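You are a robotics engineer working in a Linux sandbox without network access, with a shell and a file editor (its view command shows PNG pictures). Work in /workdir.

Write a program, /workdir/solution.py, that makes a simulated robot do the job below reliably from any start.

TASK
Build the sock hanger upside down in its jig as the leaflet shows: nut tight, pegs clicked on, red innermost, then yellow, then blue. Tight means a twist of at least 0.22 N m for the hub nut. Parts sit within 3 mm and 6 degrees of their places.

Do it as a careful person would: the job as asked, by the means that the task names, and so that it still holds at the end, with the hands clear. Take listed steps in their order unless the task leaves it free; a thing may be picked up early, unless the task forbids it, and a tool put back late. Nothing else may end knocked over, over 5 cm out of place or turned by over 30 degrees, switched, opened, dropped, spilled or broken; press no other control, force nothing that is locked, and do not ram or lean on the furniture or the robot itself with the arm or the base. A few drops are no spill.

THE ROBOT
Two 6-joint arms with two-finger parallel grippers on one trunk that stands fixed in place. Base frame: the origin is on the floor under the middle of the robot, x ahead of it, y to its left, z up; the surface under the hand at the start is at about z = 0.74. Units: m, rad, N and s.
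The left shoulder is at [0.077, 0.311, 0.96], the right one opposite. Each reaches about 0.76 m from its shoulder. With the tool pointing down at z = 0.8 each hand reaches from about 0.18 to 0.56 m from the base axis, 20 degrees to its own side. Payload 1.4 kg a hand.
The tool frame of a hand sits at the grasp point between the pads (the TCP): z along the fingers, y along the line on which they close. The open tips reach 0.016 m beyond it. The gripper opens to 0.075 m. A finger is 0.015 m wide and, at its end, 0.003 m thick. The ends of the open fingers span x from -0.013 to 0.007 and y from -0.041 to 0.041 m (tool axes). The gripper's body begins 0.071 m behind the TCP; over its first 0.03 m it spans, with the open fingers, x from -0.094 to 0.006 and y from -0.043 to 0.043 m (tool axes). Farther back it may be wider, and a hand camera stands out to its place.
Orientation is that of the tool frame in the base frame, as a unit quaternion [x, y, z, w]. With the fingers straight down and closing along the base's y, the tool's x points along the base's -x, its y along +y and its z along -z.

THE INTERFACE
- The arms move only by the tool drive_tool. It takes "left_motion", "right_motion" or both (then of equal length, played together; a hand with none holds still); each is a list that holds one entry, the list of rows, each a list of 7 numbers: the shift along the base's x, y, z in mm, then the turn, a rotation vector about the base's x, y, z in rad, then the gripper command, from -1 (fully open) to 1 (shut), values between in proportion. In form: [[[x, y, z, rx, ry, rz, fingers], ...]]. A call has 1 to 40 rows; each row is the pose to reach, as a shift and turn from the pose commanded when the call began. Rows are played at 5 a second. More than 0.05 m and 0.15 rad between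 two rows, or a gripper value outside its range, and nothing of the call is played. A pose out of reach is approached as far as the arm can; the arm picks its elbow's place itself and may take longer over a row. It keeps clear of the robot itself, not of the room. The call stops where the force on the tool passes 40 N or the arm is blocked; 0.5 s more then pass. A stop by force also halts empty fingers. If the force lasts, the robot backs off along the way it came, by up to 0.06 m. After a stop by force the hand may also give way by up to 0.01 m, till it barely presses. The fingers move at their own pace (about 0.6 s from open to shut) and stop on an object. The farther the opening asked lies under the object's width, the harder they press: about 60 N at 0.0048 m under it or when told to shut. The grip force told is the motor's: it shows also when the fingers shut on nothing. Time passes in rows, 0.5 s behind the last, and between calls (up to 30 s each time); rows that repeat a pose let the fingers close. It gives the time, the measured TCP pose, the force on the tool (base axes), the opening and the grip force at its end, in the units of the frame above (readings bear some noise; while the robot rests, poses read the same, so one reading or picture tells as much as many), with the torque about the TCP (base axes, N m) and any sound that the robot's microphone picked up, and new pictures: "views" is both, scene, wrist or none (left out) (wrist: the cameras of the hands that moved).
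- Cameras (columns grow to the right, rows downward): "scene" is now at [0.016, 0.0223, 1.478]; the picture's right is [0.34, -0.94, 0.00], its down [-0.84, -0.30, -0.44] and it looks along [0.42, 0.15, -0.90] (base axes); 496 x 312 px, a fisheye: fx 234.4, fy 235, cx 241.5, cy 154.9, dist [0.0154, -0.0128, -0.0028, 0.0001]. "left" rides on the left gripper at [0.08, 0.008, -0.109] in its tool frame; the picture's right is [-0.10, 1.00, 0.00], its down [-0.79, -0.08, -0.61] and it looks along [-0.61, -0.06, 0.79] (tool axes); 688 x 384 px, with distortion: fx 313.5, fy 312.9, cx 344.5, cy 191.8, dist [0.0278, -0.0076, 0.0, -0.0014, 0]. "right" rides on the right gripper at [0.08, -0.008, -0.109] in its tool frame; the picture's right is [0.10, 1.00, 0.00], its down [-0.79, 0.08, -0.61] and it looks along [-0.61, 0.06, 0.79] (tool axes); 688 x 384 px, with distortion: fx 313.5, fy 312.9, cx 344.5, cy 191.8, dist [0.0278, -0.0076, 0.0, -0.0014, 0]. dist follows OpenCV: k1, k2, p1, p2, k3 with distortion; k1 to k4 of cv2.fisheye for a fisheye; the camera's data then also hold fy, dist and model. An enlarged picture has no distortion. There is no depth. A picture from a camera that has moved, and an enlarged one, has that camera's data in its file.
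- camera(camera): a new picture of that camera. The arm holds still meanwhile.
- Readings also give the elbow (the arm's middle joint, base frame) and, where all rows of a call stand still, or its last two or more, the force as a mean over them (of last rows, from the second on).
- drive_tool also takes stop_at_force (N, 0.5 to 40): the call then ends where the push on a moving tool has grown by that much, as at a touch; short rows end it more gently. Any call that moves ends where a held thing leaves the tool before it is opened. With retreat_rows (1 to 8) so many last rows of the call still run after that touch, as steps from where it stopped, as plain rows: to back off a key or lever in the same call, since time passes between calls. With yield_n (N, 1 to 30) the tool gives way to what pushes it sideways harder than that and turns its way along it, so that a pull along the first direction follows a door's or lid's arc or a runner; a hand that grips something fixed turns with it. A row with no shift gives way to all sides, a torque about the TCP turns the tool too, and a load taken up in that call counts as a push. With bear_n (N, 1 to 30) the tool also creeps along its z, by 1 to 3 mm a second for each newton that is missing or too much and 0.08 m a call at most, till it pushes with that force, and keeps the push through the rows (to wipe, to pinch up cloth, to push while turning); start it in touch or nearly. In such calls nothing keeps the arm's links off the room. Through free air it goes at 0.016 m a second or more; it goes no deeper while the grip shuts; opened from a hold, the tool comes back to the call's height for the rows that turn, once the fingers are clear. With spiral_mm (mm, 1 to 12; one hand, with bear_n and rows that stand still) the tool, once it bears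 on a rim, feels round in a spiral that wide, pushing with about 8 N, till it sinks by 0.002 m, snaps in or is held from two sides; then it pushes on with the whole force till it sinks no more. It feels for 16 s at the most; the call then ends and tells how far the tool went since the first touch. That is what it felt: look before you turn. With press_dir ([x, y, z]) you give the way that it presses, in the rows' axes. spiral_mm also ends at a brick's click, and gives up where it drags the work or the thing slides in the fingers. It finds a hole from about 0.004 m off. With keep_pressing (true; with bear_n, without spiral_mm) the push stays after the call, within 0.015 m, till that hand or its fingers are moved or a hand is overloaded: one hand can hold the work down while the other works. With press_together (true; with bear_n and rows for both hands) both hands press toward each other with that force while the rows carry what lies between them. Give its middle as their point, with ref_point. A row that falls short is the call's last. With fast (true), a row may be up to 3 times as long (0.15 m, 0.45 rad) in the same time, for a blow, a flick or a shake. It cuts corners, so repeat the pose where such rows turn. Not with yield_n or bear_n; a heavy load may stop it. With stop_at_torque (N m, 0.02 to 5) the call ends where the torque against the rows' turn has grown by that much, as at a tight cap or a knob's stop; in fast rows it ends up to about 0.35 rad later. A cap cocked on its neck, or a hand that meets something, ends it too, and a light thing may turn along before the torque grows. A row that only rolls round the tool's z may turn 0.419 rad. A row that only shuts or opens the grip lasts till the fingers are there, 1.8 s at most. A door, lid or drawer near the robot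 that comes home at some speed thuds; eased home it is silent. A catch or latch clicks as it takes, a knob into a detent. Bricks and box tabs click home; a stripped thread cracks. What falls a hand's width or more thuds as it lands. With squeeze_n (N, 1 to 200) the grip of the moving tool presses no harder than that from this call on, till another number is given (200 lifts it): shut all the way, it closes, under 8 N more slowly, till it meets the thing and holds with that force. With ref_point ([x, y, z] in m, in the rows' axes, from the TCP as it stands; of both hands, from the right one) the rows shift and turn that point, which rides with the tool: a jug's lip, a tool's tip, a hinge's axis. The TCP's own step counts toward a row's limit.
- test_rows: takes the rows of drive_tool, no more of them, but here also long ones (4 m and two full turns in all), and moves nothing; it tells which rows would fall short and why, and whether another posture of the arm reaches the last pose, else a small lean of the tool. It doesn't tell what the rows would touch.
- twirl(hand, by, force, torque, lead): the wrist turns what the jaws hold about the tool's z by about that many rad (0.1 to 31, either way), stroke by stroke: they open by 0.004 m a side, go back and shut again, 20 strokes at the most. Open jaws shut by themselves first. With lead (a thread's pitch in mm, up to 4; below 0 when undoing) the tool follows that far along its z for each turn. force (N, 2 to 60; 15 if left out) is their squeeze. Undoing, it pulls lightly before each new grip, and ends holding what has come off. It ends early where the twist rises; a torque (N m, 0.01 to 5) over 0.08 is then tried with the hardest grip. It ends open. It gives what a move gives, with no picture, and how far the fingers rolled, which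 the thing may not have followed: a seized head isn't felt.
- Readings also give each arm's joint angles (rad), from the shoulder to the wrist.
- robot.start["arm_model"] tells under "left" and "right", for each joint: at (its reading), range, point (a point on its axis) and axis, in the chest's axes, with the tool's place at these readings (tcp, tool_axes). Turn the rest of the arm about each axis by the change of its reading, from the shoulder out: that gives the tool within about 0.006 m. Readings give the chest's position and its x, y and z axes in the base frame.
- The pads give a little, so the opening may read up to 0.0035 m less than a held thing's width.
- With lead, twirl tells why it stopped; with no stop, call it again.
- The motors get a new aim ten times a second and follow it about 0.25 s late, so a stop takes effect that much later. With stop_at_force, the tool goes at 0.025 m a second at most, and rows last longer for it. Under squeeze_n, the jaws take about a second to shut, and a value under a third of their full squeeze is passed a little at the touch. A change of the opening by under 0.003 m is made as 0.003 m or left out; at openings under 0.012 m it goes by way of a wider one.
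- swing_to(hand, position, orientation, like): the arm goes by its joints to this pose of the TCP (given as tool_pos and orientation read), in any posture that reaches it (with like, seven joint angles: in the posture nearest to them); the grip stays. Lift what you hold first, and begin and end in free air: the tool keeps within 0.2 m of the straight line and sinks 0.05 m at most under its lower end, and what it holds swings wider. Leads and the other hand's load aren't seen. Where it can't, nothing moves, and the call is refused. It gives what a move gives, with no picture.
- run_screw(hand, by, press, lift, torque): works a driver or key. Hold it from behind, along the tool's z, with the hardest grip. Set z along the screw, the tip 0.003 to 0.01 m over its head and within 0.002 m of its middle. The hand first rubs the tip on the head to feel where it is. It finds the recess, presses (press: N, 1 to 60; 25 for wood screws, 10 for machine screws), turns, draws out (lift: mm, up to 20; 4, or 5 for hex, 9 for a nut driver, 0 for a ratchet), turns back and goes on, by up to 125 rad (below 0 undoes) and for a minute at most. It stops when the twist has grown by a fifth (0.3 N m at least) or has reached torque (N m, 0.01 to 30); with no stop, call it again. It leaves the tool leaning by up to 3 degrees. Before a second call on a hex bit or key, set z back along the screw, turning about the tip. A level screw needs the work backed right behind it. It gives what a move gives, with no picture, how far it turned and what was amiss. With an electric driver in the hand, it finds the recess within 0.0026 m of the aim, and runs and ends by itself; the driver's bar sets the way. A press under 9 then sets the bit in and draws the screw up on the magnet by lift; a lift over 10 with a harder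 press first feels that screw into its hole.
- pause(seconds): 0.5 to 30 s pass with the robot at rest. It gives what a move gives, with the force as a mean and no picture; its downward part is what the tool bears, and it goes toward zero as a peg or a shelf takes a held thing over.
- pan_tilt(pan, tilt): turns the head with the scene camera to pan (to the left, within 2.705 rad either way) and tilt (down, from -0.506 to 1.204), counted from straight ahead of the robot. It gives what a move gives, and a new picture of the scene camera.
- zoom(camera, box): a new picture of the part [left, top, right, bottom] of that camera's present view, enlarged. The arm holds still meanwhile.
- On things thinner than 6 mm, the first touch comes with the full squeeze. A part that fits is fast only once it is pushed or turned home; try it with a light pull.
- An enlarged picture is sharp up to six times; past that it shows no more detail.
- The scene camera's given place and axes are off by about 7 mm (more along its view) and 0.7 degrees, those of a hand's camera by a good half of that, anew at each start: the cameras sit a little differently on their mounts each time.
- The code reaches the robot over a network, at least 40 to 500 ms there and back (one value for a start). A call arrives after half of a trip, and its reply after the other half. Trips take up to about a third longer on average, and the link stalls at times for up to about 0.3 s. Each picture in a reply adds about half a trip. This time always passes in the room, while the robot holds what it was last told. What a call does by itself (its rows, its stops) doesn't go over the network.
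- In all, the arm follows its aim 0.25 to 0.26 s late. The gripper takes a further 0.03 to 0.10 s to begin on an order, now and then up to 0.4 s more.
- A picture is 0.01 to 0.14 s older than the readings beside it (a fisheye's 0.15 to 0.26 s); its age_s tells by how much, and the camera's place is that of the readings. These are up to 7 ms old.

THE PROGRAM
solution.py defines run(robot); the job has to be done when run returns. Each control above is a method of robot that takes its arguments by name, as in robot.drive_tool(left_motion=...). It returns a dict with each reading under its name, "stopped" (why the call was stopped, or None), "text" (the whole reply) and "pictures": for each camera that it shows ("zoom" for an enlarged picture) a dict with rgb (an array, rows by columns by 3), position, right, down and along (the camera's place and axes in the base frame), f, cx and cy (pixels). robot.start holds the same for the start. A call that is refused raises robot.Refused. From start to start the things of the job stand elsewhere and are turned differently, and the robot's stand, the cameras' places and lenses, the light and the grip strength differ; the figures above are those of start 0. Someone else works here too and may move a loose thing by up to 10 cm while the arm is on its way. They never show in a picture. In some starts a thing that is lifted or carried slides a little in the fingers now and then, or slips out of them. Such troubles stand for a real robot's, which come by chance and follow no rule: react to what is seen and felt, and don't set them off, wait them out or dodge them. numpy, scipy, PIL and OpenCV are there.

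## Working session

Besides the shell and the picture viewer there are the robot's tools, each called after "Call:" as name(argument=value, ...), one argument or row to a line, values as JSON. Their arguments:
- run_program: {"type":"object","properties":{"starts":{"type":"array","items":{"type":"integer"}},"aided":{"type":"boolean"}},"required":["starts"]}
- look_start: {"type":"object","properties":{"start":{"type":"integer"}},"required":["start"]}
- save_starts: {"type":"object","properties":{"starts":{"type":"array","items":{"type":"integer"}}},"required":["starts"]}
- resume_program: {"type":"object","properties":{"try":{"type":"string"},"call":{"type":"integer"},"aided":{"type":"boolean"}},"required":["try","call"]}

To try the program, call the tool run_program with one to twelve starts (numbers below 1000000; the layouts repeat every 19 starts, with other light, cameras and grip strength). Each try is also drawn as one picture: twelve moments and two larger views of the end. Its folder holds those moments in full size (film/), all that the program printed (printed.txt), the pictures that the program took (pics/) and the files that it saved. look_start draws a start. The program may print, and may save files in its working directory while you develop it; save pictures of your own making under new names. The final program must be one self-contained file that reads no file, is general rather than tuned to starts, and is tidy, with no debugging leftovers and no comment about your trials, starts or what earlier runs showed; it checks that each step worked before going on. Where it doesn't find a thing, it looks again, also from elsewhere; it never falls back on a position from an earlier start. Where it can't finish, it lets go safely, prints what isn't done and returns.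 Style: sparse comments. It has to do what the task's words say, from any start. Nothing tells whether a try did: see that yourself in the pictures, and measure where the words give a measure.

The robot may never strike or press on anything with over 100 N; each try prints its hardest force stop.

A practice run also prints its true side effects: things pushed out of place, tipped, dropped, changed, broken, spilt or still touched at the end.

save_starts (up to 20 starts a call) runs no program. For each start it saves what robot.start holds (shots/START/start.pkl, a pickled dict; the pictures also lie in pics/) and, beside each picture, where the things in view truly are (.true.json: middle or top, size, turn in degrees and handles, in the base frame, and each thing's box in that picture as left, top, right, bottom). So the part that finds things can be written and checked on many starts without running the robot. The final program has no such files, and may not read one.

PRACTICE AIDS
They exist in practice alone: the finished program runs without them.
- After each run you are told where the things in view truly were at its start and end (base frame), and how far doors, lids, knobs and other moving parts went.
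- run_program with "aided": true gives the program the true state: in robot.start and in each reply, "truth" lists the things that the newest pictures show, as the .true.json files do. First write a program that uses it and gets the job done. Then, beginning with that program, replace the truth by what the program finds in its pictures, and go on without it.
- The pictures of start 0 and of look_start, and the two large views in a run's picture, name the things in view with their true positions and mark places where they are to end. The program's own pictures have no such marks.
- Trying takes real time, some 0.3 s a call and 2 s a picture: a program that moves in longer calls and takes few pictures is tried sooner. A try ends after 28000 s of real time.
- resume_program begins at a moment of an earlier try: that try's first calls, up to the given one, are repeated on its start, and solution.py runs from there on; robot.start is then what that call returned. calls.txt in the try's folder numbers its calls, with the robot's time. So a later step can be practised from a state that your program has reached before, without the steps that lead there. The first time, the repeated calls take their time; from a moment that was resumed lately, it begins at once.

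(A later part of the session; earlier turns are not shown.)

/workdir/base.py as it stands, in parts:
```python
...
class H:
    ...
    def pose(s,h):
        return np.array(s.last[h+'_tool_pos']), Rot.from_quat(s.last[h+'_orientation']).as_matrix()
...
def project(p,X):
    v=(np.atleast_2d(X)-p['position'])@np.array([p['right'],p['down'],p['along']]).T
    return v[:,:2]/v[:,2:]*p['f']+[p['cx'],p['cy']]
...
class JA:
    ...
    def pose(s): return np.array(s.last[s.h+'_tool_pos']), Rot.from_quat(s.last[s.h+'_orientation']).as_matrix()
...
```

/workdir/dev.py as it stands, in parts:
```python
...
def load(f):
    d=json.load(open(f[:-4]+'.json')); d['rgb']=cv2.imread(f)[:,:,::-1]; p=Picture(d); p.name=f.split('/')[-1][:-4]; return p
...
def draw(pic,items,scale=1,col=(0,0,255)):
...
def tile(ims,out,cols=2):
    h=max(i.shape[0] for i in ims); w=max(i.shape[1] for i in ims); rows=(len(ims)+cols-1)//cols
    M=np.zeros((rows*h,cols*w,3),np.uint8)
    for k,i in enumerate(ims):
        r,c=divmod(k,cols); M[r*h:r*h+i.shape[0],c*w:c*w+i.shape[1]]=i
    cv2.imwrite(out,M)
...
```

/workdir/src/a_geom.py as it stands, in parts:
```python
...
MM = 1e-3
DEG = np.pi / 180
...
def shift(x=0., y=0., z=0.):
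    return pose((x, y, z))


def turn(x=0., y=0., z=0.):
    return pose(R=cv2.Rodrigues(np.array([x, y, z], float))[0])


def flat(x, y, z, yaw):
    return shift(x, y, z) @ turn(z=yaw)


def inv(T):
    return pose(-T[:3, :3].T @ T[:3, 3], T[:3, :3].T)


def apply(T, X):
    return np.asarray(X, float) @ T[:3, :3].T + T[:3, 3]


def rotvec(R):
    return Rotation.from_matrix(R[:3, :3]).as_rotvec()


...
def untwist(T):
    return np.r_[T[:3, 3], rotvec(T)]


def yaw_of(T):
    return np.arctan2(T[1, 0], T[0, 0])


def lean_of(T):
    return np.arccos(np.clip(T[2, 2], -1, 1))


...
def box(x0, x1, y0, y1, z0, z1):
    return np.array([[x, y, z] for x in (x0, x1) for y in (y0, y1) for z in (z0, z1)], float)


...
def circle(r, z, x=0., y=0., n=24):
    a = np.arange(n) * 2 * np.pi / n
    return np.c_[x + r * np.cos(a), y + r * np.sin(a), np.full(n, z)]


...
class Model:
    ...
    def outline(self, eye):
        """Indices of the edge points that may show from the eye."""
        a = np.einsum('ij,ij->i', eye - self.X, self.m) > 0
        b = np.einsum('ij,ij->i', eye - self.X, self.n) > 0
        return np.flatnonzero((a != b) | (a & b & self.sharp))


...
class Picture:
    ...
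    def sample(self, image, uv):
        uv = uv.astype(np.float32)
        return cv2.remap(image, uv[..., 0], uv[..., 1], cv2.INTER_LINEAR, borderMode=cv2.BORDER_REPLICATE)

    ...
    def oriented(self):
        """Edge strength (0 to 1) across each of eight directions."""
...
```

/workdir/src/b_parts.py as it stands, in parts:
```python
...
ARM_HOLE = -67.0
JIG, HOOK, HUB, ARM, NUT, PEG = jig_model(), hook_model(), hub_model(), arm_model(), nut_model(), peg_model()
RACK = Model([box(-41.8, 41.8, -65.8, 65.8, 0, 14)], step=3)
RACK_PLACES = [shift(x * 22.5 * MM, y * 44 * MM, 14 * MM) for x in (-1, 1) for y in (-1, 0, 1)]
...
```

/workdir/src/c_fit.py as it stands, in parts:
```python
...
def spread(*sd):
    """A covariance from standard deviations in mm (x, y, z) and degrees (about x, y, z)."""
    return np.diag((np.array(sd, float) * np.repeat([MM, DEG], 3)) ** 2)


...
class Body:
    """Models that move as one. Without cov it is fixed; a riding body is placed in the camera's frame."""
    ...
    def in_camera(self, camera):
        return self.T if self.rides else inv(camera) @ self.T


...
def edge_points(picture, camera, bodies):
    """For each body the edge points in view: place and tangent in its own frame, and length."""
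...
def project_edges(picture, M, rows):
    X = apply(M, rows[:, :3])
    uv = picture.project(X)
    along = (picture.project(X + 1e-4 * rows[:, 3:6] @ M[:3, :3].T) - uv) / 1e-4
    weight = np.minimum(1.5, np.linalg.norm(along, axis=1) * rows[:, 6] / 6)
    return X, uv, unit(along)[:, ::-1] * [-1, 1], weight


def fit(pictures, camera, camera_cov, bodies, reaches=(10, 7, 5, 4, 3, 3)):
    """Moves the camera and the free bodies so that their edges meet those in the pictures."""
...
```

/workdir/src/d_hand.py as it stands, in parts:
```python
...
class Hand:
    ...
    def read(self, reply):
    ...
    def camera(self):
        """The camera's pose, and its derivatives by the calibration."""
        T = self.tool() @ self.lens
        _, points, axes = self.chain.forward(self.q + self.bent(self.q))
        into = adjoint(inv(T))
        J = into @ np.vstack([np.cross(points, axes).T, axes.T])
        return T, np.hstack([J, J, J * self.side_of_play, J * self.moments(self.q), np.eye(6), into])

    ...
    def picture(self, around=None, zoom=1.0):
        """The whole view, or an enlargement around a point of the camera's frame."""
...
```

View /workdir/v/m.png

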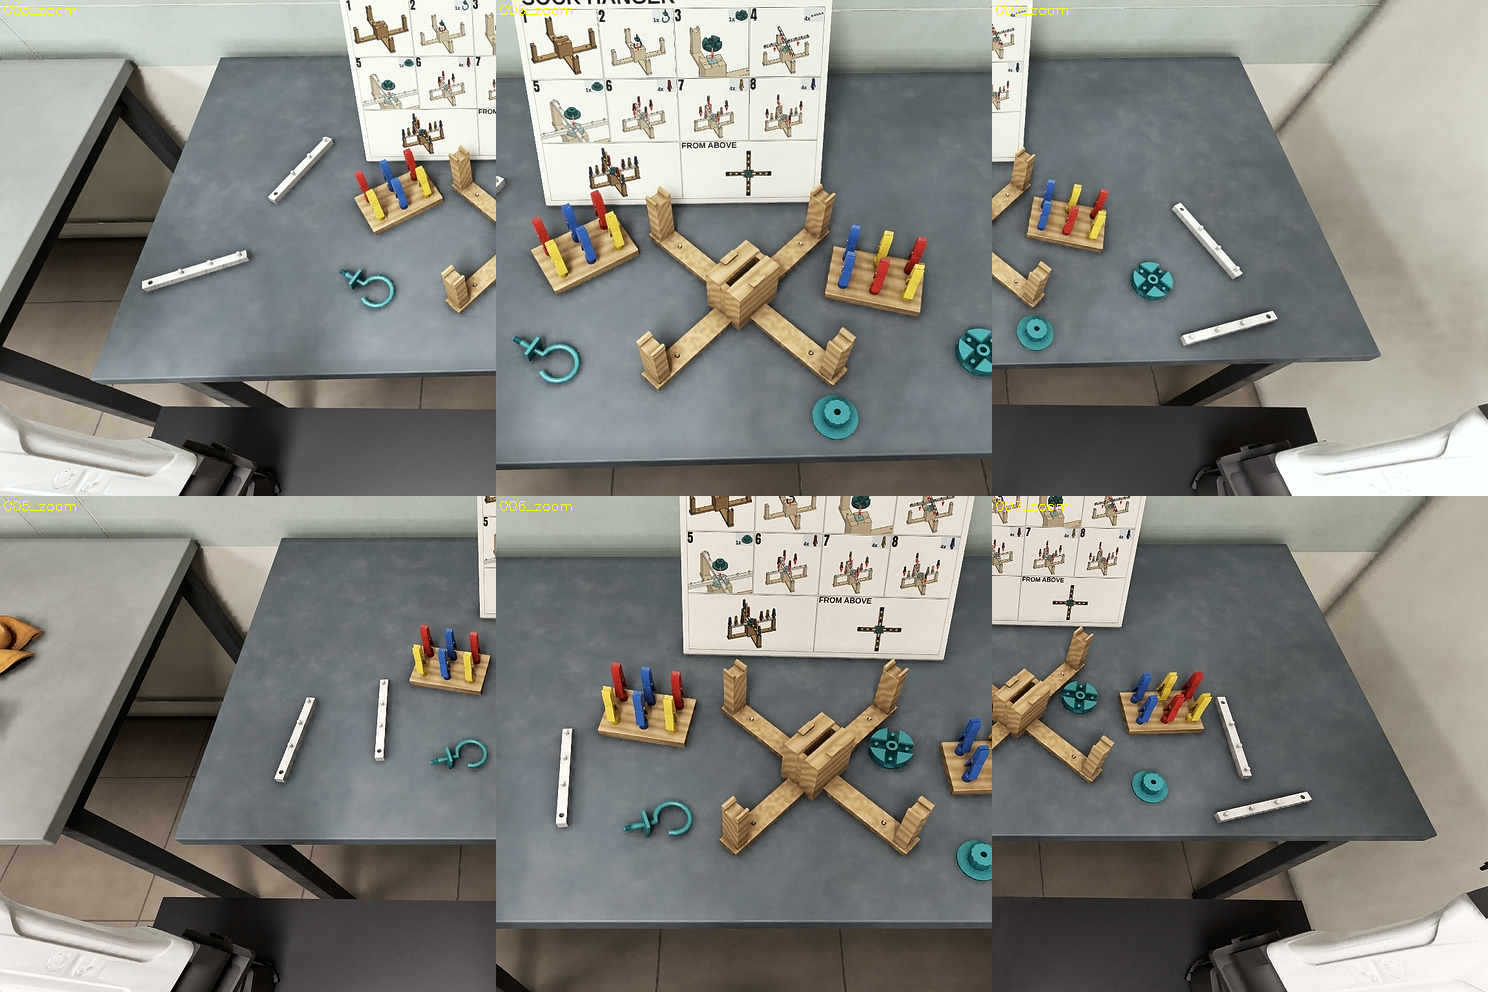

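```bash
cd /workdir; cat > src/e_find.py <<'EOF'


# ---------------------------------------------------------------- finding things on the table

TABLE = 0.74
REGION = 0.10, 0.90, -0.85, 0.85
PAINTS = {'table': (0, 0), 'wood': (0.28, 0.42), 'yellow': (0.2, 1.15), 'red': (1.25, 0.15), 'blue': (-0.5, -0.6),
          'teal': (-0.75, 0.05)}
PEG_COLOURS = ['red', 'yellow', 'blue']
ON_TABLE = spread(15, 15, 0.3, 0.2, 0.2, 10)
ALONE = np.eye(4)


def resting(model, x=0., y=0.):
    """The part, tipped so many degrees, with its middle over the origin and its lowest point at z = 0."""
    R = turn(x=x * DEG) @ turn(y=y * DEG)
    corners = apply(R, model.corners)
    return pose(-np.r_[(corners.min(0) + corners.max(0))[:2] / 2, corners[:, 2].min()]) @ R


class Kind:
    """A sort of thing: its shape and paints, and the ways it can lie, each with the yaw after which it repeats."""

    def __init__(self, name, model, paints, rests, extras=()):
        self.name, self.model, self.paints = name, model, paints
        self.rests = [(resting(model, x, y), period * DEG) for x, y, period in rests]
        self.parts = [(model, ALONE)] + list(extras)


KINDS = {k.name: k for k in [
    Kind('jig', JIG, ['wood'], [(0, 0, 180)]),
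    Kind('rack', RACK, ['wood'] + PEG_COLOURS, [(0, 0, 180)], [(PEG, T) for T in RACK_PLACES]),
    Kind('hook', HOOK, ['teal'], [(-80, 0, 360), (80, 0, 360)]),
    Kind('hub', HUB, ['teal'], [(0, 0, 90), (180, 0, 90)]),
    Kind('nut', NUT, ['teal'], [(0, 0, 1), (180, 0, 1)]),
    Kind('arm', ARM, ['white'], [(0, 0, 360), (90, 0, 360), (-90, 0, 360)]),
    *[Kind(c + ' peg', PEG, [c], [(0, 0, 180), (90, 0, 360)]) for c in PEG_COLOURS]]}


def from_above(pictures, camera, size=1.25 * MM):
    """One picture, as if looking straight down, out of several that were taken from one spot."""
    x0, x1, y0, y1 = REGION
    rows, columns = np.mgrid[:int((x1 - x0) / size), :int((y1 - y0) / size)]
    ground = np.c_[x1 - rows.ravel() * size, y1 - columns.ravel() * size, np.full(rows.size, TABLE)]
    X = apply(inv(camera), ground)
    rgb, depth = np.zeros((*rows.shape, 3), np.uint8), np.zeros(rows.shape)
    for p in pictures:
        uv = p.project(X).reshape(*rows.shape, 2)
        inside = np.minimum(uv, [p.w - 1, p.h - 1] - uv).min(2) * (X[:, 2] > 0.6 * np.linalg.norm(X, axis=1) - 0.2).reshape(rows.shape)
        better = inside > depth
        rgb[better], depth[better] = p.sample(p.rgb, uv)[better], inside[better]
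    x, y, z = camera[:3, 3]
    view = Picture(dict(rgb=rgb, position=(x, y, z), right=(0, -1, 0), down=(-1, 0, 0), along=(0, 0, -1),
                        f=(z - TABLE) / size, cx=(y1 - y) / size, cy=(x1 - x) / size))
    view.covered = depth > 0
    return view


def paint_map(picture, ground=None):
    """The paint of each pixel, as masks by name, judged against the colour of the table."""
    tone = np.log(picture.soft + 8)
    if ground is None:
        ground = table_tone(tone[::4, ::4][picture.rgb[::4, ::4].max(2) > 45])
    tone = tone - ground
    hue = tone[..., :2] - tone[..., 1:]
    nearest = np.argmin([((hue - p) ** 2).sum(2) for p in PAINTS.values()], axis=0)
    masks = {name: nearest == k for k, name in enumerate(PAINTS)}
    masks['white'] = (tone.min(2) > 0.3) & (np.abs(hue - 0.08).max(2) < 0.17)
    masks['wood'] &= ~masks['white']
    masks['table'] &= ~masks['white'] & (np.abs(hue).max(2) < 0.1) & (tone.mean(2) > -0.55)
    return masks


def table_tone(tones):
    """The commonest colour."""
    features = np.c_[tones[:, :2] - tones[:, 1:], tones.mean(1) / 6]
    tries = features[::max(1, len(features) // 200)]
    near = np.linalg.norm(features[None, ::7] - tries[:, None], axis=2) < 0.05
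    return np.median(tones[::7][near[near.sum(1).argmax()]], axis=0)


def shadow(picture, camera, parts, T, corner=(0, 0), shape=None):
    """The pixels that the parts cover, in the picture or in a window of it."""
    mask = np.zeros(shape or (picture.h, picture.w), np.uint8)
    for model, offset in parts:
        X = apply(inv(camera) @ T @ offset, model.corners)
        uv, k = np.clip((picture.project(X) - corner) * 8, -1e5, 1e5).astype(np.int32), 0
        for solid in model.solids:
            if X[k:k + len(solid), 2].min() > 0.01:
                cv2.fillConvexPoly(mask, cv2.convexHull(uv[k:k + len(solid)]), 1, shift=3)
            k += len(solid)
    return mask


def grown(mask, pixels):
    return cv2.dilate(mask.astype(np.uint8), cv2.getStructuringElement(cv2.MORPH_ELLIPSE, (2 * pixels + 1,) * 2))


def hole_darkness(picture, camera, T):
    """How much darker an arm is at its hole than at the same spot near its other end."""
    grey = picture.tone.mean(2)
    at = [picture.project(apply(inv(camera) @ T, circle(1.5, 12, x, 0, 6) * MM)) for x in (ARM_HOLE, -ARM_HOLE - 4)]
    hole, plain = (picture.sample(grey, uv[None]).mean() for uv in at)
    return plain - hole


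class Survey:
    """A view from above, and what has been made out in it."""

    def __init__(self, pictures, camera, known=()):
        self.view = view = from_above(pictures, camera)
        self.camera = view.told
        self.masks = paint_map(view)
        count, labels, stats, _ = cv2.connectedComponentsWithStats(
            cv2.morphologyEx(self.masks['table'].astype(np.uint8), cv2.MORPH_OPEN, np.ones((9, 9), np.uint8)))
        top = np.argwhere(labels == 1 + stats[1:, cv2.CC_STAT_AREA].argmax())[:, ::-1].astype(np.int32)
        self.top = cv2.fillConvexPoly(np.zeros(labels.shape, np.uint8), cv2.convexHull(top), 1)
        self.taken = ~view.covered
        self.bodies = []
        for parts, T in known:
            self.explain(parts, T)

    def explain(self, parts, T):
        self.taken |= grown(shadow(self.view, self.camera, parts, T), 2) > 0
        self.bodies.append(Body(parts, T, weight=0))

    def ground(self, uv, height=0.0):
        rays = self.view.rays(uv) @ self.camera[:3, :3].T
        return self.camera[:3, 3] + rays * (TABLE + height - self.camera[2, 3]) / rays[:, 2:]

    def board(self):
        """The two ends of the leaflet's foot, or None."""
        solid = cv2.morphologyEx(self.masks['white'].astype(np.uint8), cv2.MORPH_CLOSE, np.ones((7, 7), np.uint8))
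        solid = cv2.morphologyEx(solid, cv2.MORPH_OPEN, np.ones((25, 25), np.uint8))
        count, labels = cv2.connectedComponents(solid)
        area = np.bincount(labels[self.top > 0], minlength=count + 1)[1:]
        if area.max() < 5000:
            return None
        points = np.argwhere((labels == 1 + area.argmax()) & (self.top > 0))[:, ::-1].astype(np.int32)
        hull = cv2.convexHull(points)
        self.taken |= grown(cv2.fillConvexPoly(np.zeros_like(solid), hull, 1), 3) & ~self.paint(KINDS['rack']) > 0
        corners = self.ground(hull[:, 0])
        return np.array([corners[np.argmin(corners[:, 0] - side * 0.5 * corners[:, 1])] for side in (1, -1)])

    def paint(self, kind):
        return np.any([self.masks[p] for p in kind.paints], axis=0)

    def seeds(self, kind):
        """Pixels around which enough of the kind's paint is left unexplained."""
        free = (self.paint(kind) & ~self.taken & (grown(self.top, 12) > 0)).astype(np.float32)
        radius = kind.model.radius * self.view.f[0] / (self.camera[2, 3] - TABLE)
        area = shadow(self.view, self.camera, kind.parts, flat(0.45, 0, TABLE, 0) @ kind.rests[0][0]).sum()
        share = cv2.boxFilter(free, -1, (int(1.7 * radius),) * 2, normalize=False) / area
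        share = cv2.GaussianBlur(share, (0, 0), min(radius / 4, 10))
        found = []
        while len(found) < 8 and share.max() > 0.3:
            found.append(cv2.minMaxLoc(share)[3])
            cv2.circle(share, found[-1], int(1.3 * radius), 0, -1)
        return found, int(radius)

    def guesses(self, kind, seed, radius):
        """Poses near the seed whose outline is filled with the kind's paint, best first."""
        value = np.where(self.paint(kind), 1, -1).astype(np.float32)
        value[self.taken] = 0
        half, span = int(1.25 * radius) + 45, radius // 2 + 10
        value = cv2.getRectSubPix(value, (2 * (half + span) + 1,) * 2, seed)
        spot, found = self.ground([seed], 0.015)[0], []
        for rest, period in kind.rests:
            for yaw in np.arange(0, period - 1e-6, 6 * DEG):
                T = flat(spot[0], spot[1], TABLE, yaw) @ rest
                inside = shadow(self.view, self.camera, kind.parts, T, np.array(seed) - half, (2 * half + 1,) * 2)
                around = grown(inside, 5) - grown(inside, 1)
                template = (inside / inside.sum() - around / around.sum()).astype(np.float32) / 2
                _, score, _, at = cv2.minMaxLoc(cv2.matchTemplate(value, template, cv2.TM_CCORR))
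                step = np.diff(self.ground([seed, np.array(seed) + at - span], 0.015), axis=0)[0]
                found.append((score, pose(step) @ T))
        return sorted(found, key=lambda g: -g[0])

    def rate(self, kind, T):
        """Fits the kind near T; returns how well paint and edges agree, and the pose."""
        rest = inv(flat(*T[:2, 3], TABLE, 0)) @ T
        body = Body([(m, rest @ offset) for m, offset in kind.parts], T @ inv(rest), ON_TABLE)
        near = [b for b in self.bodies if np.linalg.norm(b.T[:2, 3] - T[:2, 3]) < 0.35]
        fit([self.view], self.camera, spread(*[0.01] * 6), [body] + near, (6, 4, 3, 3))
        T = body.T @ rest
        inside = shadow(self.view, self.camera, kind.parts, T)
        around, paint = (grown(inside, 4) - grown(inside, 1) > 0) & ~self.taken, self.paint(kind)
        core = (cv2.erode(inside, np.ones((3, 3), np.uint8)) > 0)
        shown = core & ~self.taken
        if shown.sum() < 0.35 * core.sum():
            return 0, T
        score = (paint[shown].mean() - paint[around].sum() / max(1, around.sum())) * (0.4 + body.match)
        if kind.model is ARM and lean_of(T) < 0.3:
            score += 0.3 * np.clip(hole_darkness(self.view, self.camera, T), -0.5, 0.5)
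        return score, T

    def edge_score(self, kind, T):
        body = Body(kind.parts, T)
        edges = edge_points(self.view, self.camera, [body])[0]
        if not len(edges):
            return 0
        _, uv, normal, weight = project_edges(self.view, body.in_camera(self.camera), edges)
        way = np.round(np.arctan2(normal[:, 1], normal[:, 0]) / np.pi * 8).astype(int) % 8
        u, v = np.round(uv).astype(int).T
        maps = self.view.oriented()
        return max(maps[way, v + j, u + i] @ weight for i in (-2, 0, 2) for j in (-2, 0, 2)) / weight.sum()

    def find(self, wanted):
        """Looks for so many things of each kind; returns (kind, pose) pairs."""
        wanted, options, found = dict(wanted), [], []
        for name in wanted:
            kind = KINDS[name]
            seeds, radius = self.seeds(kind)
            for seed in seeds[:3 if name == 'jig' else None]:
                guesses = self.guesses(kind, seed, radius)
                guesses = [(s + self.edge_score(kind, T), T) for s, T in guesses[:30] if s > max(0.4, guesses[0][0] - 0.15)]
                tried = []
                for _, T in sorted(guesses, key=lambda g: -g[0]):
                    if len(tried) < 4 and all(np.linalg.norm(rotvec(inv(T) @ U)) > 15 * DEG for U in tried):
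                        tried.append(T)
                        options.append((*self.rate(kind, T), name))
        self.options = options  # DEBUG
        for score, T, name in sorted(options, key=lambda o: -o[0]):
            kind = KINDS[name]
            inside = shadow(self.view, self.camera, kind.parts, T) > 0
            if wanted[name] and score > 0.5 and self.taken[inside].mean() < 0.6:
                wanted[name] -= 1
                found.append((kind, T))
                print(f'  found {name} {T[:2, 3] / MM} yaw {yaw_of(T) / DEG:.0f} lean {lean_of(T) / DEG:.0f} score {score:.2f}')  # DEBUG
                self.explain(kind.parts, T)
        return found

    def peg_colour(self, T):
        """The paint of the peg that stands at T, or None."""
        top = apply(inv(self.camera) @ T, box(-3, 3, -3, 3, 55, 68) * MM)
        u, v = np.round(self.view.project(top)).astype(int).T
        votes = [self.masks[c][v, u].mean() for c in PEG_COLOURS]
        return PEG_COLOURS[np.argmax(votes)] if max(votes) > 0.5 else None
EOF
cat > sv.py <<'EOF'
from dev import *
np.set_printoptions(precision=1)
ims=[]
for d in sys.argv[1:]:
    t0=time.time()
    pics=[load(f) for f in sorted(glob.glob(d+'/pics/*zoom.png'))[:3]]
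    cam=load(sorted(glob.glob(d+'/pics/*scene.png'))[1]).told
    for p in pics: print(mm:=untwist(inv(cam)@p.told)*1000)
EOF
python3 sv.py runs/011_start20; cat runs/011_start20/pics/005_zoom.json;  cat runs/011_start20/pics/004_scene.json
```

```text
[ 0.   0.   0.  -0.  -0.1  0. ]
[ 0.   0.   0.  -0.  -0.1  0. ]
[ 0.   0.   0.  -0.  -0.1  0. ]
{"position": [0.0244, -0.0001, 1.4822], "right": [-0.0023, -1.0, 0.0], "down": [-0.8679, 0.002, -0.4967], "along": [0.4967, -0.0011, -0.8679], "f": 502.9, "cx": 520.6, "cy": 247.6, "age_s": 0.179}{"position": [0.0244, -0.0001, 1.4822], "right": [-0.0023, -1.0, 0.0], "down": [-0.8679, 0.002, -0.4967], "along": [0.4967, -0.0012, -0.8679], "f": 234.4, "cx": 241.5, "cy": 154.9, "fy": 235.0, "dist": [0.0154, -0.0128, -0.0028, 0.0001], "model": "fisheye", "age_s": 0.194}
```

```bash
cd /workdir; cat > sv.py <<'EOF'
from dev import *
np.set_printoptions(precision=1)
ims=[]
for d in sys.argv[2:]:
    t0=time.time()
    pics=[load(f) for f in sorted(glob.glob(d+'/pics/*zoom.png'))[:3]]
    s=Survey(pics,pics[0].told); print(d,time.time()-t0,'board',s.board().ravel()*1000)
    found=s.find({'jig':1}); print(time.time()-t0)
    found+=s.find({'rack':2}); print(time.time()-t0)
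    found+=s.find({'hook':1,'hub':1,'nut':1,'arm':4}); print(time.time()-t0)
    print([(n,round(float(sc),2)) for sc,T,n in s.options])
    for k,T in found:
        if k.name=='rack': print([s.peg_colour(T@P) for P in RACK_PLACES])
    im=draw(s.view,[(m,inv(s.camera)@T@o) for k,T in found for m,o in k.parts])
    ims.append(im[120:])
    lab=np.zeros_like(im)
    for n,c in dict(table=(90,90,90),wood=(60,130,190),yellow=(0,255,255),red=(0,0,255),blue=(255,0,0),teal=(160,160,0),white=(255,255,255)).items(): lab[s.masks[n]]=c
    if sys.argv[1]=='m': ims.append(lab[120:])
tile(ims,'v/m.png',1)
EOF
python3 sv.py m runs/011_start20
```

```text
runs/011_start20 1.2633211612701416 board [ 641.2  290.   740.   646.2 -117.5  740. ]
  found jig [466.1 -13.9] yaw 136 lean 0 score 1.08
3.4659535884857178
  found rack [ 494.8 -204. ] yaw 166 lean 0 score 1.04
  found rack [544.7 215.8] yaw 32 lean 0 score 0.98
4.3351194858551025
  found nut [ 286.1 -127.7] yaw 0 lean 180 score 1.32
  found arm [ 297.1 -440.3] yaw 105 lean 0 score 1.08
  found hub [ 380.4 -333. ] yaw 43 lean 0 score 1.03
  found arm [403.4 533.8] yaw -69 lean 0 score 0.98
  found arm [ 462.  -445.8] yaw -154 lean 0 score 0.97
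  found hook [381.6 261.8] yaw -27 lean 80 score 0.54
  found arm [616.5 408.3] yaw -24 lean 0 score 0.50
19.341402769088745
[('hook', 0.54), ('hook', 0.49), ('hub', 1.03), ('hub', 0.9), ('hub', 0.89), ('hub', 0.9), ('hub', 0.62), ('hub', 0.64), ('hub', 0.64), ('hub', 0.63), ('nut', 0.49), ('nut', 0.41), ('nut', 1.32), ('nut', 1.17), ('nut', 0.32), ('nut', 0.3), ('nut', 0.48), ('nut', 0.32), ('nut', 0.48), ('arm', 0.19), ('arm', 0.19), ('arm', 0.15), ('arm', 0.23), ('arm', 0.72), ('arm', 0.73), ('arm', 0.97), ('arm', 0.81), ('arm', 0.45), ('arm', 0.4), ('arm', 0.5), ('arm', 0.43), ('arm', 0.98), ('arm', 0.49), ('arm', 0.48), ('arm', 0.5), ('arm', 0.35), ('arm', 0.34), ('arm', 0.29), ('arm', 0.33), ('arm', 0.39), ('arm', 0.39), ('arm', 0.38), ('arm', 0.34), ('arm', 1.08), ('arm', 0.87), ('arm', 0.91), ('arm', 0.87), ('arm', 0.3), ('arm', 0.29), ('arm', 0.25)]
['blue', 'yellow', 'red', 'blue', 'red', 'yellow']
['yellow', 'blue', 'yellow', 'red', 'blue', 'red']
```

View /workdir/v/m.png

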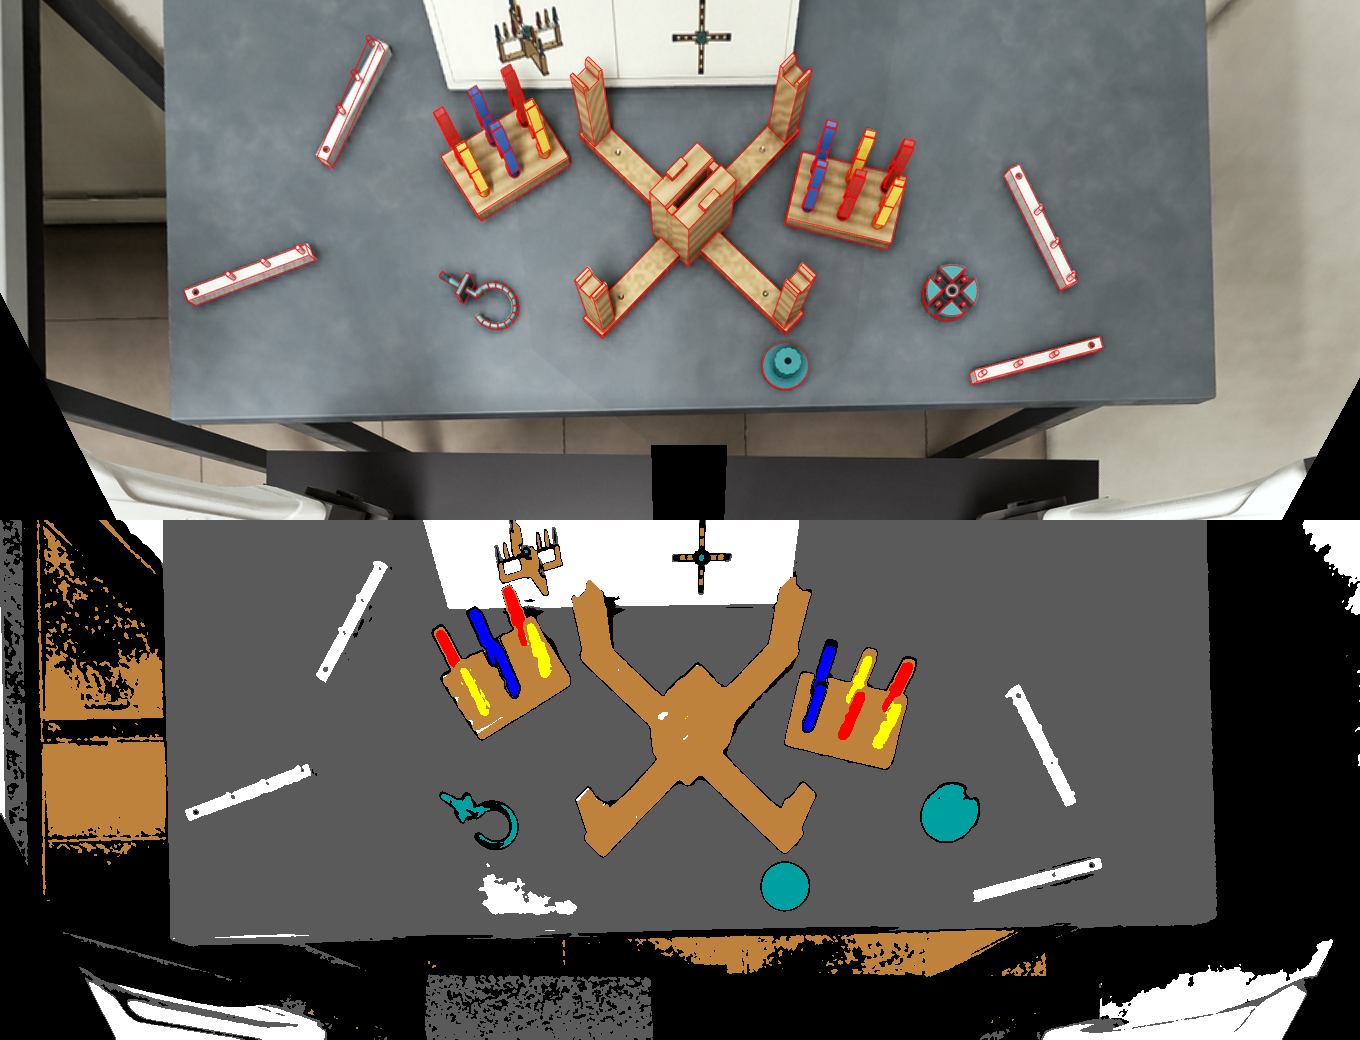

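```bash
cd /workdir; python3 - <<'EOF'
import re
s=open('src/e_find.py').read()
s=s.replace("'teal': (-0.75, 0.05)}","'teal': (-0.45, 0.04)}").replace("'blue': (-0.5, -0.6)","'blue': (-0.35, -0.45)")
s=s.replace("""    masks['white'] = (tone.min(2) > 0.3) & (np.abs(hue - 0.08).max(2) < 0.17)
    masks['wood'] &= ~masks['white']
    masks['table'] &= ~masks['white'] & (np.abs(hue).max(2) < 0.1) & (tone.mean(2) > -0.55)
""","""    grey = tone.mean(2)
    masks['pale'] = (tone.min(2) > 0.3) & (np.abs(hue - 0.08).max(2) < 0.17)
    masks['wood'] &= ~masks['pale']
    masks['table'] &= ~masks['pale'] & (np.abs(hue).max(2) < 0.1) & (grey > -0.55)
    behind = cv2.medianBlur(np.clip(128 + 100 * grey, 0, 255).astype(np.uint8), 61) / 100 - 1.28
    masks['white'] = masks['pale'] & (grey > np.minimum(behind, 0.3) + 0.2)
""")
s=s.replace("""def paint_map(picture, ground=None):""","def paint_map(picture):")
s=s.replace("""    if ground is None:
        ground = table_tone(tone[::4, ::4][picture.rgb[::4, ::4].max(2) > 45])
    tone = tone - ground
""","""    tone = tone - table_tone(tone[::4, ::4][picture.rgb[::4, ::4].max(2) > 45])
""")
s=s.replace("cv2.morphologyEx(self.masks['white'].astype(np.uint8), cv2.MORPH_CLOSE","cv2.morphologyEx(self.masks['pale'].astype(np.uint8), cv2.MORPH_CLOSE")
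s=s.replace("def shadow(picture, camera, parts, T, corner=(0, 0), shape=None):","def shadow(picture, camera, parts, T, corner=(0, 0), shape=None, scale=1.0):")
s=s.replace("(picture.project(X) - corner) * 8,","(picture.project(X) - corner) * 8 * scale,")
a=s.index("    def guesses("); b=s.index("    def edge_score(")
s=s[:a]+'''    def outline(self, kind, T, *window):
        """Masks of what the thing covers and of where its paint must show: of an arm, only the top is bright."""
        whole = shadow(self.view, self.camera, kind.parts, T, *window)
        if kind.model is not ARM:
            return whole, whole
        return whole, whole & shadow(self.view, self.camera, kind.parts, shift(z=0.012) @ T, *window)

    def guesses(self, kind, seed, radius):
        """Poses near the seed whose outline is filled with the kind's paint, best first."""
        value = np.where(self.paint(kind), 1, -1).astype(np.float32)
        value[self.taken] = 0
        k = 2 if radius > 55 else 1
        half, span = (int(1.25 * radius) + 35) // k, (radius // 2 + 10) // k
        value = cv2.getRectSubPix(cv2.blur(value, (2 * k - 1,) * 2), (2 * k * (half + span) + 1,) * 2, seed)[::k, ::k]
        spot, found = self.ground([seed], 0.015)[0], []
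        for rest, period in kind.rests:
            for yaw in np.arange(0, period - 1e-6, 6 * DEG):
                T = flat(spot[0], spot[1], TABLE, yaw) @ rest
                whole, inside = self.outline(kind, T, np.array(seed) - k * half, (2 * half + 1,) * 2, 1 / k)
                around = grown(whole, 1 + 4 // k) - grown(whole, 1)
                template = (inside / inside.sum() - around / around.sum()).astype(np.float32) / 2
                _, score, _, at = cv2.minMaxLoc(cv2.matchTemplate(value, template, cv2.TM_CCORR))
                step = np.diff(self.ground([seed, seed + k * (np.array(at) - span)], 0.015), axis=0)[0]
                found.append((score, pose(step) @ T))
        return sorted(found, key=lambda g: -g[0])

    def rate(self, kind, T):
        """Fits the kind near T; returns how well paint and edges agree, and the pose."""
        rest = inv(flat(*T[:2, 3], TABLE, 0)) @ T
        body = Body([(m, rest @ offset) for m, offset in kind.parts], T @ inv(rest), ON_TABLE)
        near = [b for b in self.bodies if np.linalg.norm(b.T[:2, 3] - T[:2, 3]) < 0.35]
        fit([self.view], self.camera, spread(*[0.01] * 6), [body] + near, (6, 4, 3, 3))
        T = body.T @ rest
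        whole, inside = self.outline(kind, T)
        around, paint = (grown(whole, 5) - grown(whole, 2) > 0) & ~self.taken, self.paint(kind)
        core = cv2.erode(inside, np.ones((3, 3), np.uint8)) > 0
        shown = core & ~self.taken
        if shown.sum() <= 0.35 * core.sum():
            return 0, T
        rim = (grown(whole, 1) - whole).sum() / 6
        edges = 0.65 + 0.5 * np.tanh((body.match - 0.35) * body.seen / rim)
        score = (paint[shown].mean() - paint[around].sum() / max(1, around.sum())) * edges
        if kind.model is ARM and lean_of(T) < 0.3:
            score += 0.3 * np.clip(hole_darkness(self.view, self.camera, T), -0.5, 0.5)
        return score, T

'''+s[b:]
s=s.replace("""        area = shadow(self.view, self.camera, kind.parts, flat(0.45, 0, TABLE, 0) @ kind.rests[0][0]).sum()""","""        area = self.outline(kind, flat(0.45, 0, TABLE, 0) @ kind.rests[0][0])[1].sum()""")
open('src/e_find.py','w').write(s)
EOF
python3 sv.py - runs/011_start20 runs/011_start15
```

```text
runs/011_start20 1.3127121925354004 board [ 641.2  290.   740.   646.2 -117.5  740. ]
  found jig [466.1 -13.9] yaw 136 lean 0 score 1.04
2.3613171577453613
  found rack [ 494.8 -204. ] yaw 166 lean 0 score 1.06
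  found rack [544.7 215.8] yaw 32 lean 0 score 1.03
2.773900270462036
  found arm [ 462.  -445.8] yaw -154 lean 0 score 1.13
  found arm [614.6 404.6] yaw -28 lean 0 score 1.12
  found hub [ 380.4 -333. ] yaw 43 lean 0 score 1.12
  found arm [403.4 533.6] yaw -69 lean 0 score 1.12
  found nut [ 291.8 -130.6] yaw -0 lean 0 score 1.05
  found arm [ 297.1 -440.3] yaw 105 lean 0 score 1.04
  found hook [381.6 261.8] yaw -28 lean 80 score 0.77
8.671717405319214
[('hook', 0.77), ('hook', 0.64), ('hook', 0.61), ('hook', 0.55), ('hook', 0.39), ('hub', 1.12), ('hub', 0.84), ('hub', 0.83), ('hub', 0.84), ('hub', 0.63), ('hub', 0.62), ('hub', 0.62), ('hub', 0.33), ('nut', 0.43), ('nut', 0.39), ('nut', 1.01), ('nut', 1.05), ('nut', 0.3), ('nut', 0.29), ('nut', 0.29), ('nut', 0.43), ('nut', 0.43), ('arm', 0.85), ('arm', 1.13), ('arm', 0.85), ('arm', 0.97), ('arm', 1.12), ('arm', 0.81), ('arm', 0.81), ('arm', 0.9), ('arm', 1.12), ('arm', 0.79), ('arm', 0.8), ('arm', 0.88), ('arm', 0.8), ('arm', 0.79), ('arm', 1.04), ('arm', 0.83), ('arm', 0.32), ('arm', 0.33), ('arm', 0.24), ('arm', 0.31), ('arm', 0.82), ('arm', 0.81), ('arm', 0.81), ('arm', 0.74), ('arm', 0.24), ('arm', 0.31), ('arm', 0.26), ('arm', 0.25), ('arm', 0.48), ('arm', 0.78), ('arm', 0.53), ('arm', 0.54)]
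['blue', 'yellow', 'red', 'blue', 'red', 'yellow']
['yellow', 'blue', 'yellow', 'red', 'blue', 'red']
runs/011_start15 1.0191576480865479 board [ 736.2   80.   740.   725.  -341.3  740. ]
1.7443583011627197
  found rack [599.9 129.1] yaw 170 lean 0 score 1.04
  found rack [ 510.1 -372.3] yaw 2 lean 0 score 1.03
3.1952884197235107
  found arm [453.7 381. ] yaw -7 lean 0 score 1.11
  found hub [ 541.9 -231.2] yaw 78 lean 0 score 1.08
  found arm [494.5 240.8] yaw 5 lean 0 score 1.07
  found nut [ 364.5 -326.9] yaw -0 lean 0 score 1.05
  found arm [ 326.2 -502.9] yaw 103 lean 0 score 1.02
  found arm [ 459.1 -483.7] yaw 0 lean 90 score 0.80
  found hook [412.7 117.1] yaw 21 lean 80 score 0.75
12.09154224395752
[('hook', 0.75), ('hook', 0.62), ('hub', 1.08), ('hub', 0.81), ('hub', 0.82), ('hub', 0.81), ('hub', 0.58), ('hub', 0.56), ('hub', 0.55), ('hub', 0.55), ('nut', 0.44), ('nut', 0.4), ('nut', 0.95), ('nut', 1.05), ('nut', 0.33), ('nut', 0.3), ('nut', 0.43), ('nut', 0.33), ('nut', 0.29), ('nut', 0.42), ('nut', 0.41), ('nut', 0.33), ('arm', 0.78), ('arm', 0.77), ('arm', 1.02), ('arm', 0.8), ('arm', 0.3), ('arm', 0.34), ('arm', 0.25), ('arm', 0.31), ('arm', 0.78), ('arm', 0.77), ('arm', 0.9), ('arm', 1.07), ('arm', 0.8), ('arm', 0.8), ('arm', 0.79), ('arm', 0.78), ('arm', 1.11), ('arm', 0.93), ('arm', 0.8), ('arm', 0.81), ('arm', 0.37), ('arm', 0.37), ('arm', 0.35), ('arm', 0.34), ('arm', 0.26), ('arm', 0.2), ('arm', 0.29), ('arm', 0.25), ('arm', 0.8), ('arm', 0.8), ('arm', 0.68), ('arm', 0.79)]
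['red', 'blue', 'red', 'yellow', 'blue', 'yellow']
['yellow', 'red', 'blue', 'red', 'yellow', 'blue']
```

```bash
cd /workdir; cat > dbg.py <<'EOF'
from dev import *
d='runs/011_start15'
pics=[load(f) for f in sorted(glob.glob(d+'/pics/*zoom.png'))[:3]]
s=Survey(pics,pics[0].told); s.board()
k=KINDS['jig']; seeds,r=s.seeds(k); print(seeds,r,s.ground(seeds))
for sd in seeds[:3]:
    g=s.guesses(k,sd,r); print([(round(a,2),T[:2,3].round(3),round(yaw_of(T)/DEG)) for a,T in g[:3]])
lab=np.zeros_like(s.view.rgb)
for n,c in dict(table=(90,90,90),wood=(60,130,190),yellow=(0,255,255),red=(0,0,255),blue=(255,0,0),teal=(160,160,0),pale=(200,200,200),white=(255,255,255)).items(): lab[s.masks[n]]=c
lab[s.top==0]//=2
cv2.imwrite('v/m.png',cv2.resize(lab,None,fx=.7,fy=.7))
EOF
python3 dbg.py
```

```text
[(782, 287), (631, 170), (933, 404), (754, 476), (959, 214), (603, 359)] 147 [[ 0.5413 -0.1275  0.74  ]
 [ 0.6875  0.0612  0.74  ]
 [ 0.395  -0.3163  0.74  ]
 [ 0.305  -0.0925  0.74  ]
 [ 0.6325 -0.3488  0.74  ]
 [ 0.4513  0.0962  0.74  ]]
[(0.67, array([ 0.504, -0.12 ]), 138), (0.65, array([ 0.504, -0.11 ]), 132), (0.65, array([ 0.504, -0.12 ]), 48)]
[(0.2, array([ 0.574, -0.011]), 0), (0.18, array([ 0.574, -0.011]), 90), (0.17, array([0.576, 0.087]), 174)]
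[(0.19, array([ 0.41 , -0.209]), 132), (0.19, array([ 0.412, -0.209]), 42), (0.19, array([ 0.419, -0.209]), 48)]
```

View /workdir/v/m.png

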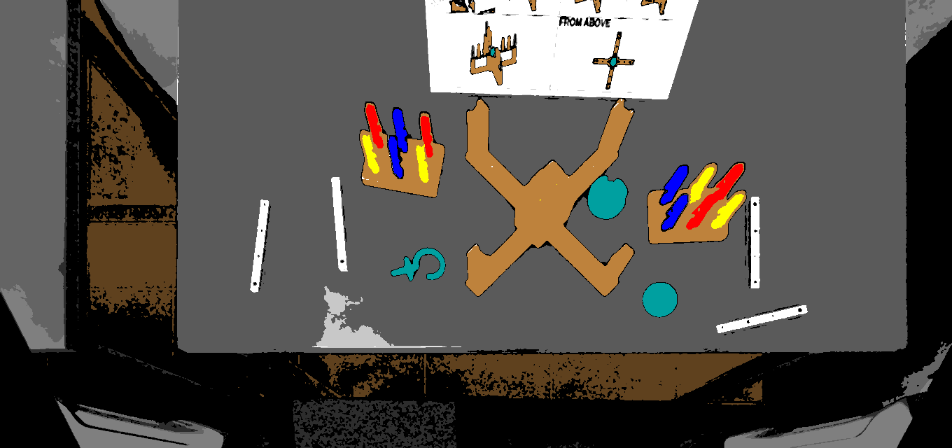

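```bash
cd /workdir; python3 - <<'EOF'
s=open('src/e_find.py').read()
s=s.replace("np.arange(0, period - 1e-6, 6 * DEG)","np.arange(0, period - 1e-6, min(6 * DEG, 0.006 / kind.model.radius))")
s=s.replace("""        fit([self.view], self.camera, spread(*[0.01] * 6), [body] + near, (6, 4, 3, 3))
""","""        reaches = (12, 9, 6, 4, 3, 3) if kind.model is JIG else (7, 5, 4, 3, 3)
        fit([self.view], self.camera, spread(*[0.01] * 6), [body] + near, reaches)
""")
s=s.replace("guesses[:30] if","guesses[:40] if")
s=s.replace("""    def explain(self""","""    def register(self, jig):
        \"\"\"Corrects the camera by the jig, a body; returns the correction.\"\"\"
        before = self.camera
        self.camera = fit([self.view], before, spread(7, 7, 9, 0.7, 0.7, 0.7), [jig] + self.bodies)[0]
        return self.camera @ inv(before)

    def explain(self""")
open('src/e_find.py','w').write(s)
s=open('sv.py').read()
s=s.replace("""    found=s.find({'jig':1}); print(time.time()-t0)
""","""    found=s.find({'jig':1}); s.bodies=[]; J=Body(JIG,found[0][1],spread(50,50,.1,.05,.05,10)); print('fix',untwist(s.register(J))*1000,J.match); found=[(found[0][0],J.T)]; s.explain(J.parts,J.T)
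""").replace("    print([(n,round","    if 'o' in sys.argv[1]: print([(n,round")
open('sv.py','w').write(s)
EOF
python3 sv.py - runs/011_start20 runs/011_start15; python3 - <<'EOF'
import json
for n in (1,15):
    print([(t['name'][-4:],t['centre'][:2],t['yaw']) for t in json.load(open(f'/workdir/shots/{n}/pics/000_scene.true.json'))['things'] if 'peg' not in t['name']])
EOF
```

```text
runs/011_start20 1.074366569519043 board [ 641.2  290.   740.   646.2 -117.5  740. ]
  found jig [466.1 -13.9] yaw 136 lean 0 score 1.04
fix [ 2.7 -4.4  3.1 -3.  -1.9  0.1] 0.7466467004974433
  found rack [ 499.2 -207.3] yaw 166 lean 0 score 1.04
  found rack [548.3 214.9] yaw 32 lean 0 score 1.01
3.188783884048462
  found arm [617.7 404.5] yaw -28 lean 0 score 1.13
  found hub [ 384.  -337.3] yaw 43 lean 0 score 1.11
  found nut [ 294.4 -133.4] yaw -0 lean 0 score 1.03
  found arm [ 466.1 -451.4] yaw 26 lean 0 score 0.97
  found arm [406.2 532.3] yaw 111 lean 0 score 0.88
  found arm [ 300.1 -444.1] yaw -75 lean 0 score 0.87
  found hook [384.3 261. ] yaw -28 lean 80 score 0.77
10.809722661972046
['blue', 'yellow', 'red', 'blue', 'red', 'yellow']
['yellow', 'blue', 'yellow', 'red', 'blue', 'red']
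runs/011_start15 1.0881831645965576 board [ 736.2   80.   740.   725.  -341.3  740. ]
  found jig [ 505.5 -116. ] yaw 135 lean 0 score 1.00
fix [ 3.8  4.5  6.4  3.  -2.6 -0.1] 0.7753476097257689
  found rack [608.4 132.8] yaw 170 lean 0 score 1.02
  found rack [ 516.2 -373.6] yaw 2 lean 0 score 1.02
4.30947208404541
  found arm [460.6 387.7] yaw -7 lean 0 score 1.13
  found arm [500.7 245.7] yaw 5 lean 0 score 1.08
  found hub [ 548.8 -231.3] yaw 78 lean 0 score 1.04
  found nut [ 369.2 -327.6] yaw -0 lean 0 score 1.03
  found arm [ 330.8 -506. ] yaw 103 lean 0 score 1.01
  found arm [ 465.1 -492. ] yaw 0 lean 0 score 1.01
  found hook [418.8 120.6] yaw 21 lean 80 score 0.80
12.454308271408081
['red', 'blue', 'red', 'yellow', 'blue', 'yellow']
['yellow', 'red', 'blue', 'red', 'yellow', 'blue']
[('hook', [0.377, 0.252], -27.0), (' hub', [0.39, -0.325], -136.0), (' arm', [0.614, 0.408], -27.0), (' arm', [0.473, -0.438], -153.0), (' arm', [0.403, 0.532], -68.0), (' arm', [0.309, -0.433], 105.0), (' nut', [0.3, -0.125], -139.0)]
[('hook', [0.42, 0.104], 21.0), (' hub', [0.547, -0.227], 79.0), (' arm', [0.495, 0.244], 5.0), (' arm', [0.468, -0.485], -179.0), (' arm', [0.454, 0.383], -6.0), (' arm', [0.335, -0.498], 104.0), (' nut', [0.371, -0.324], 75.0)]
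```

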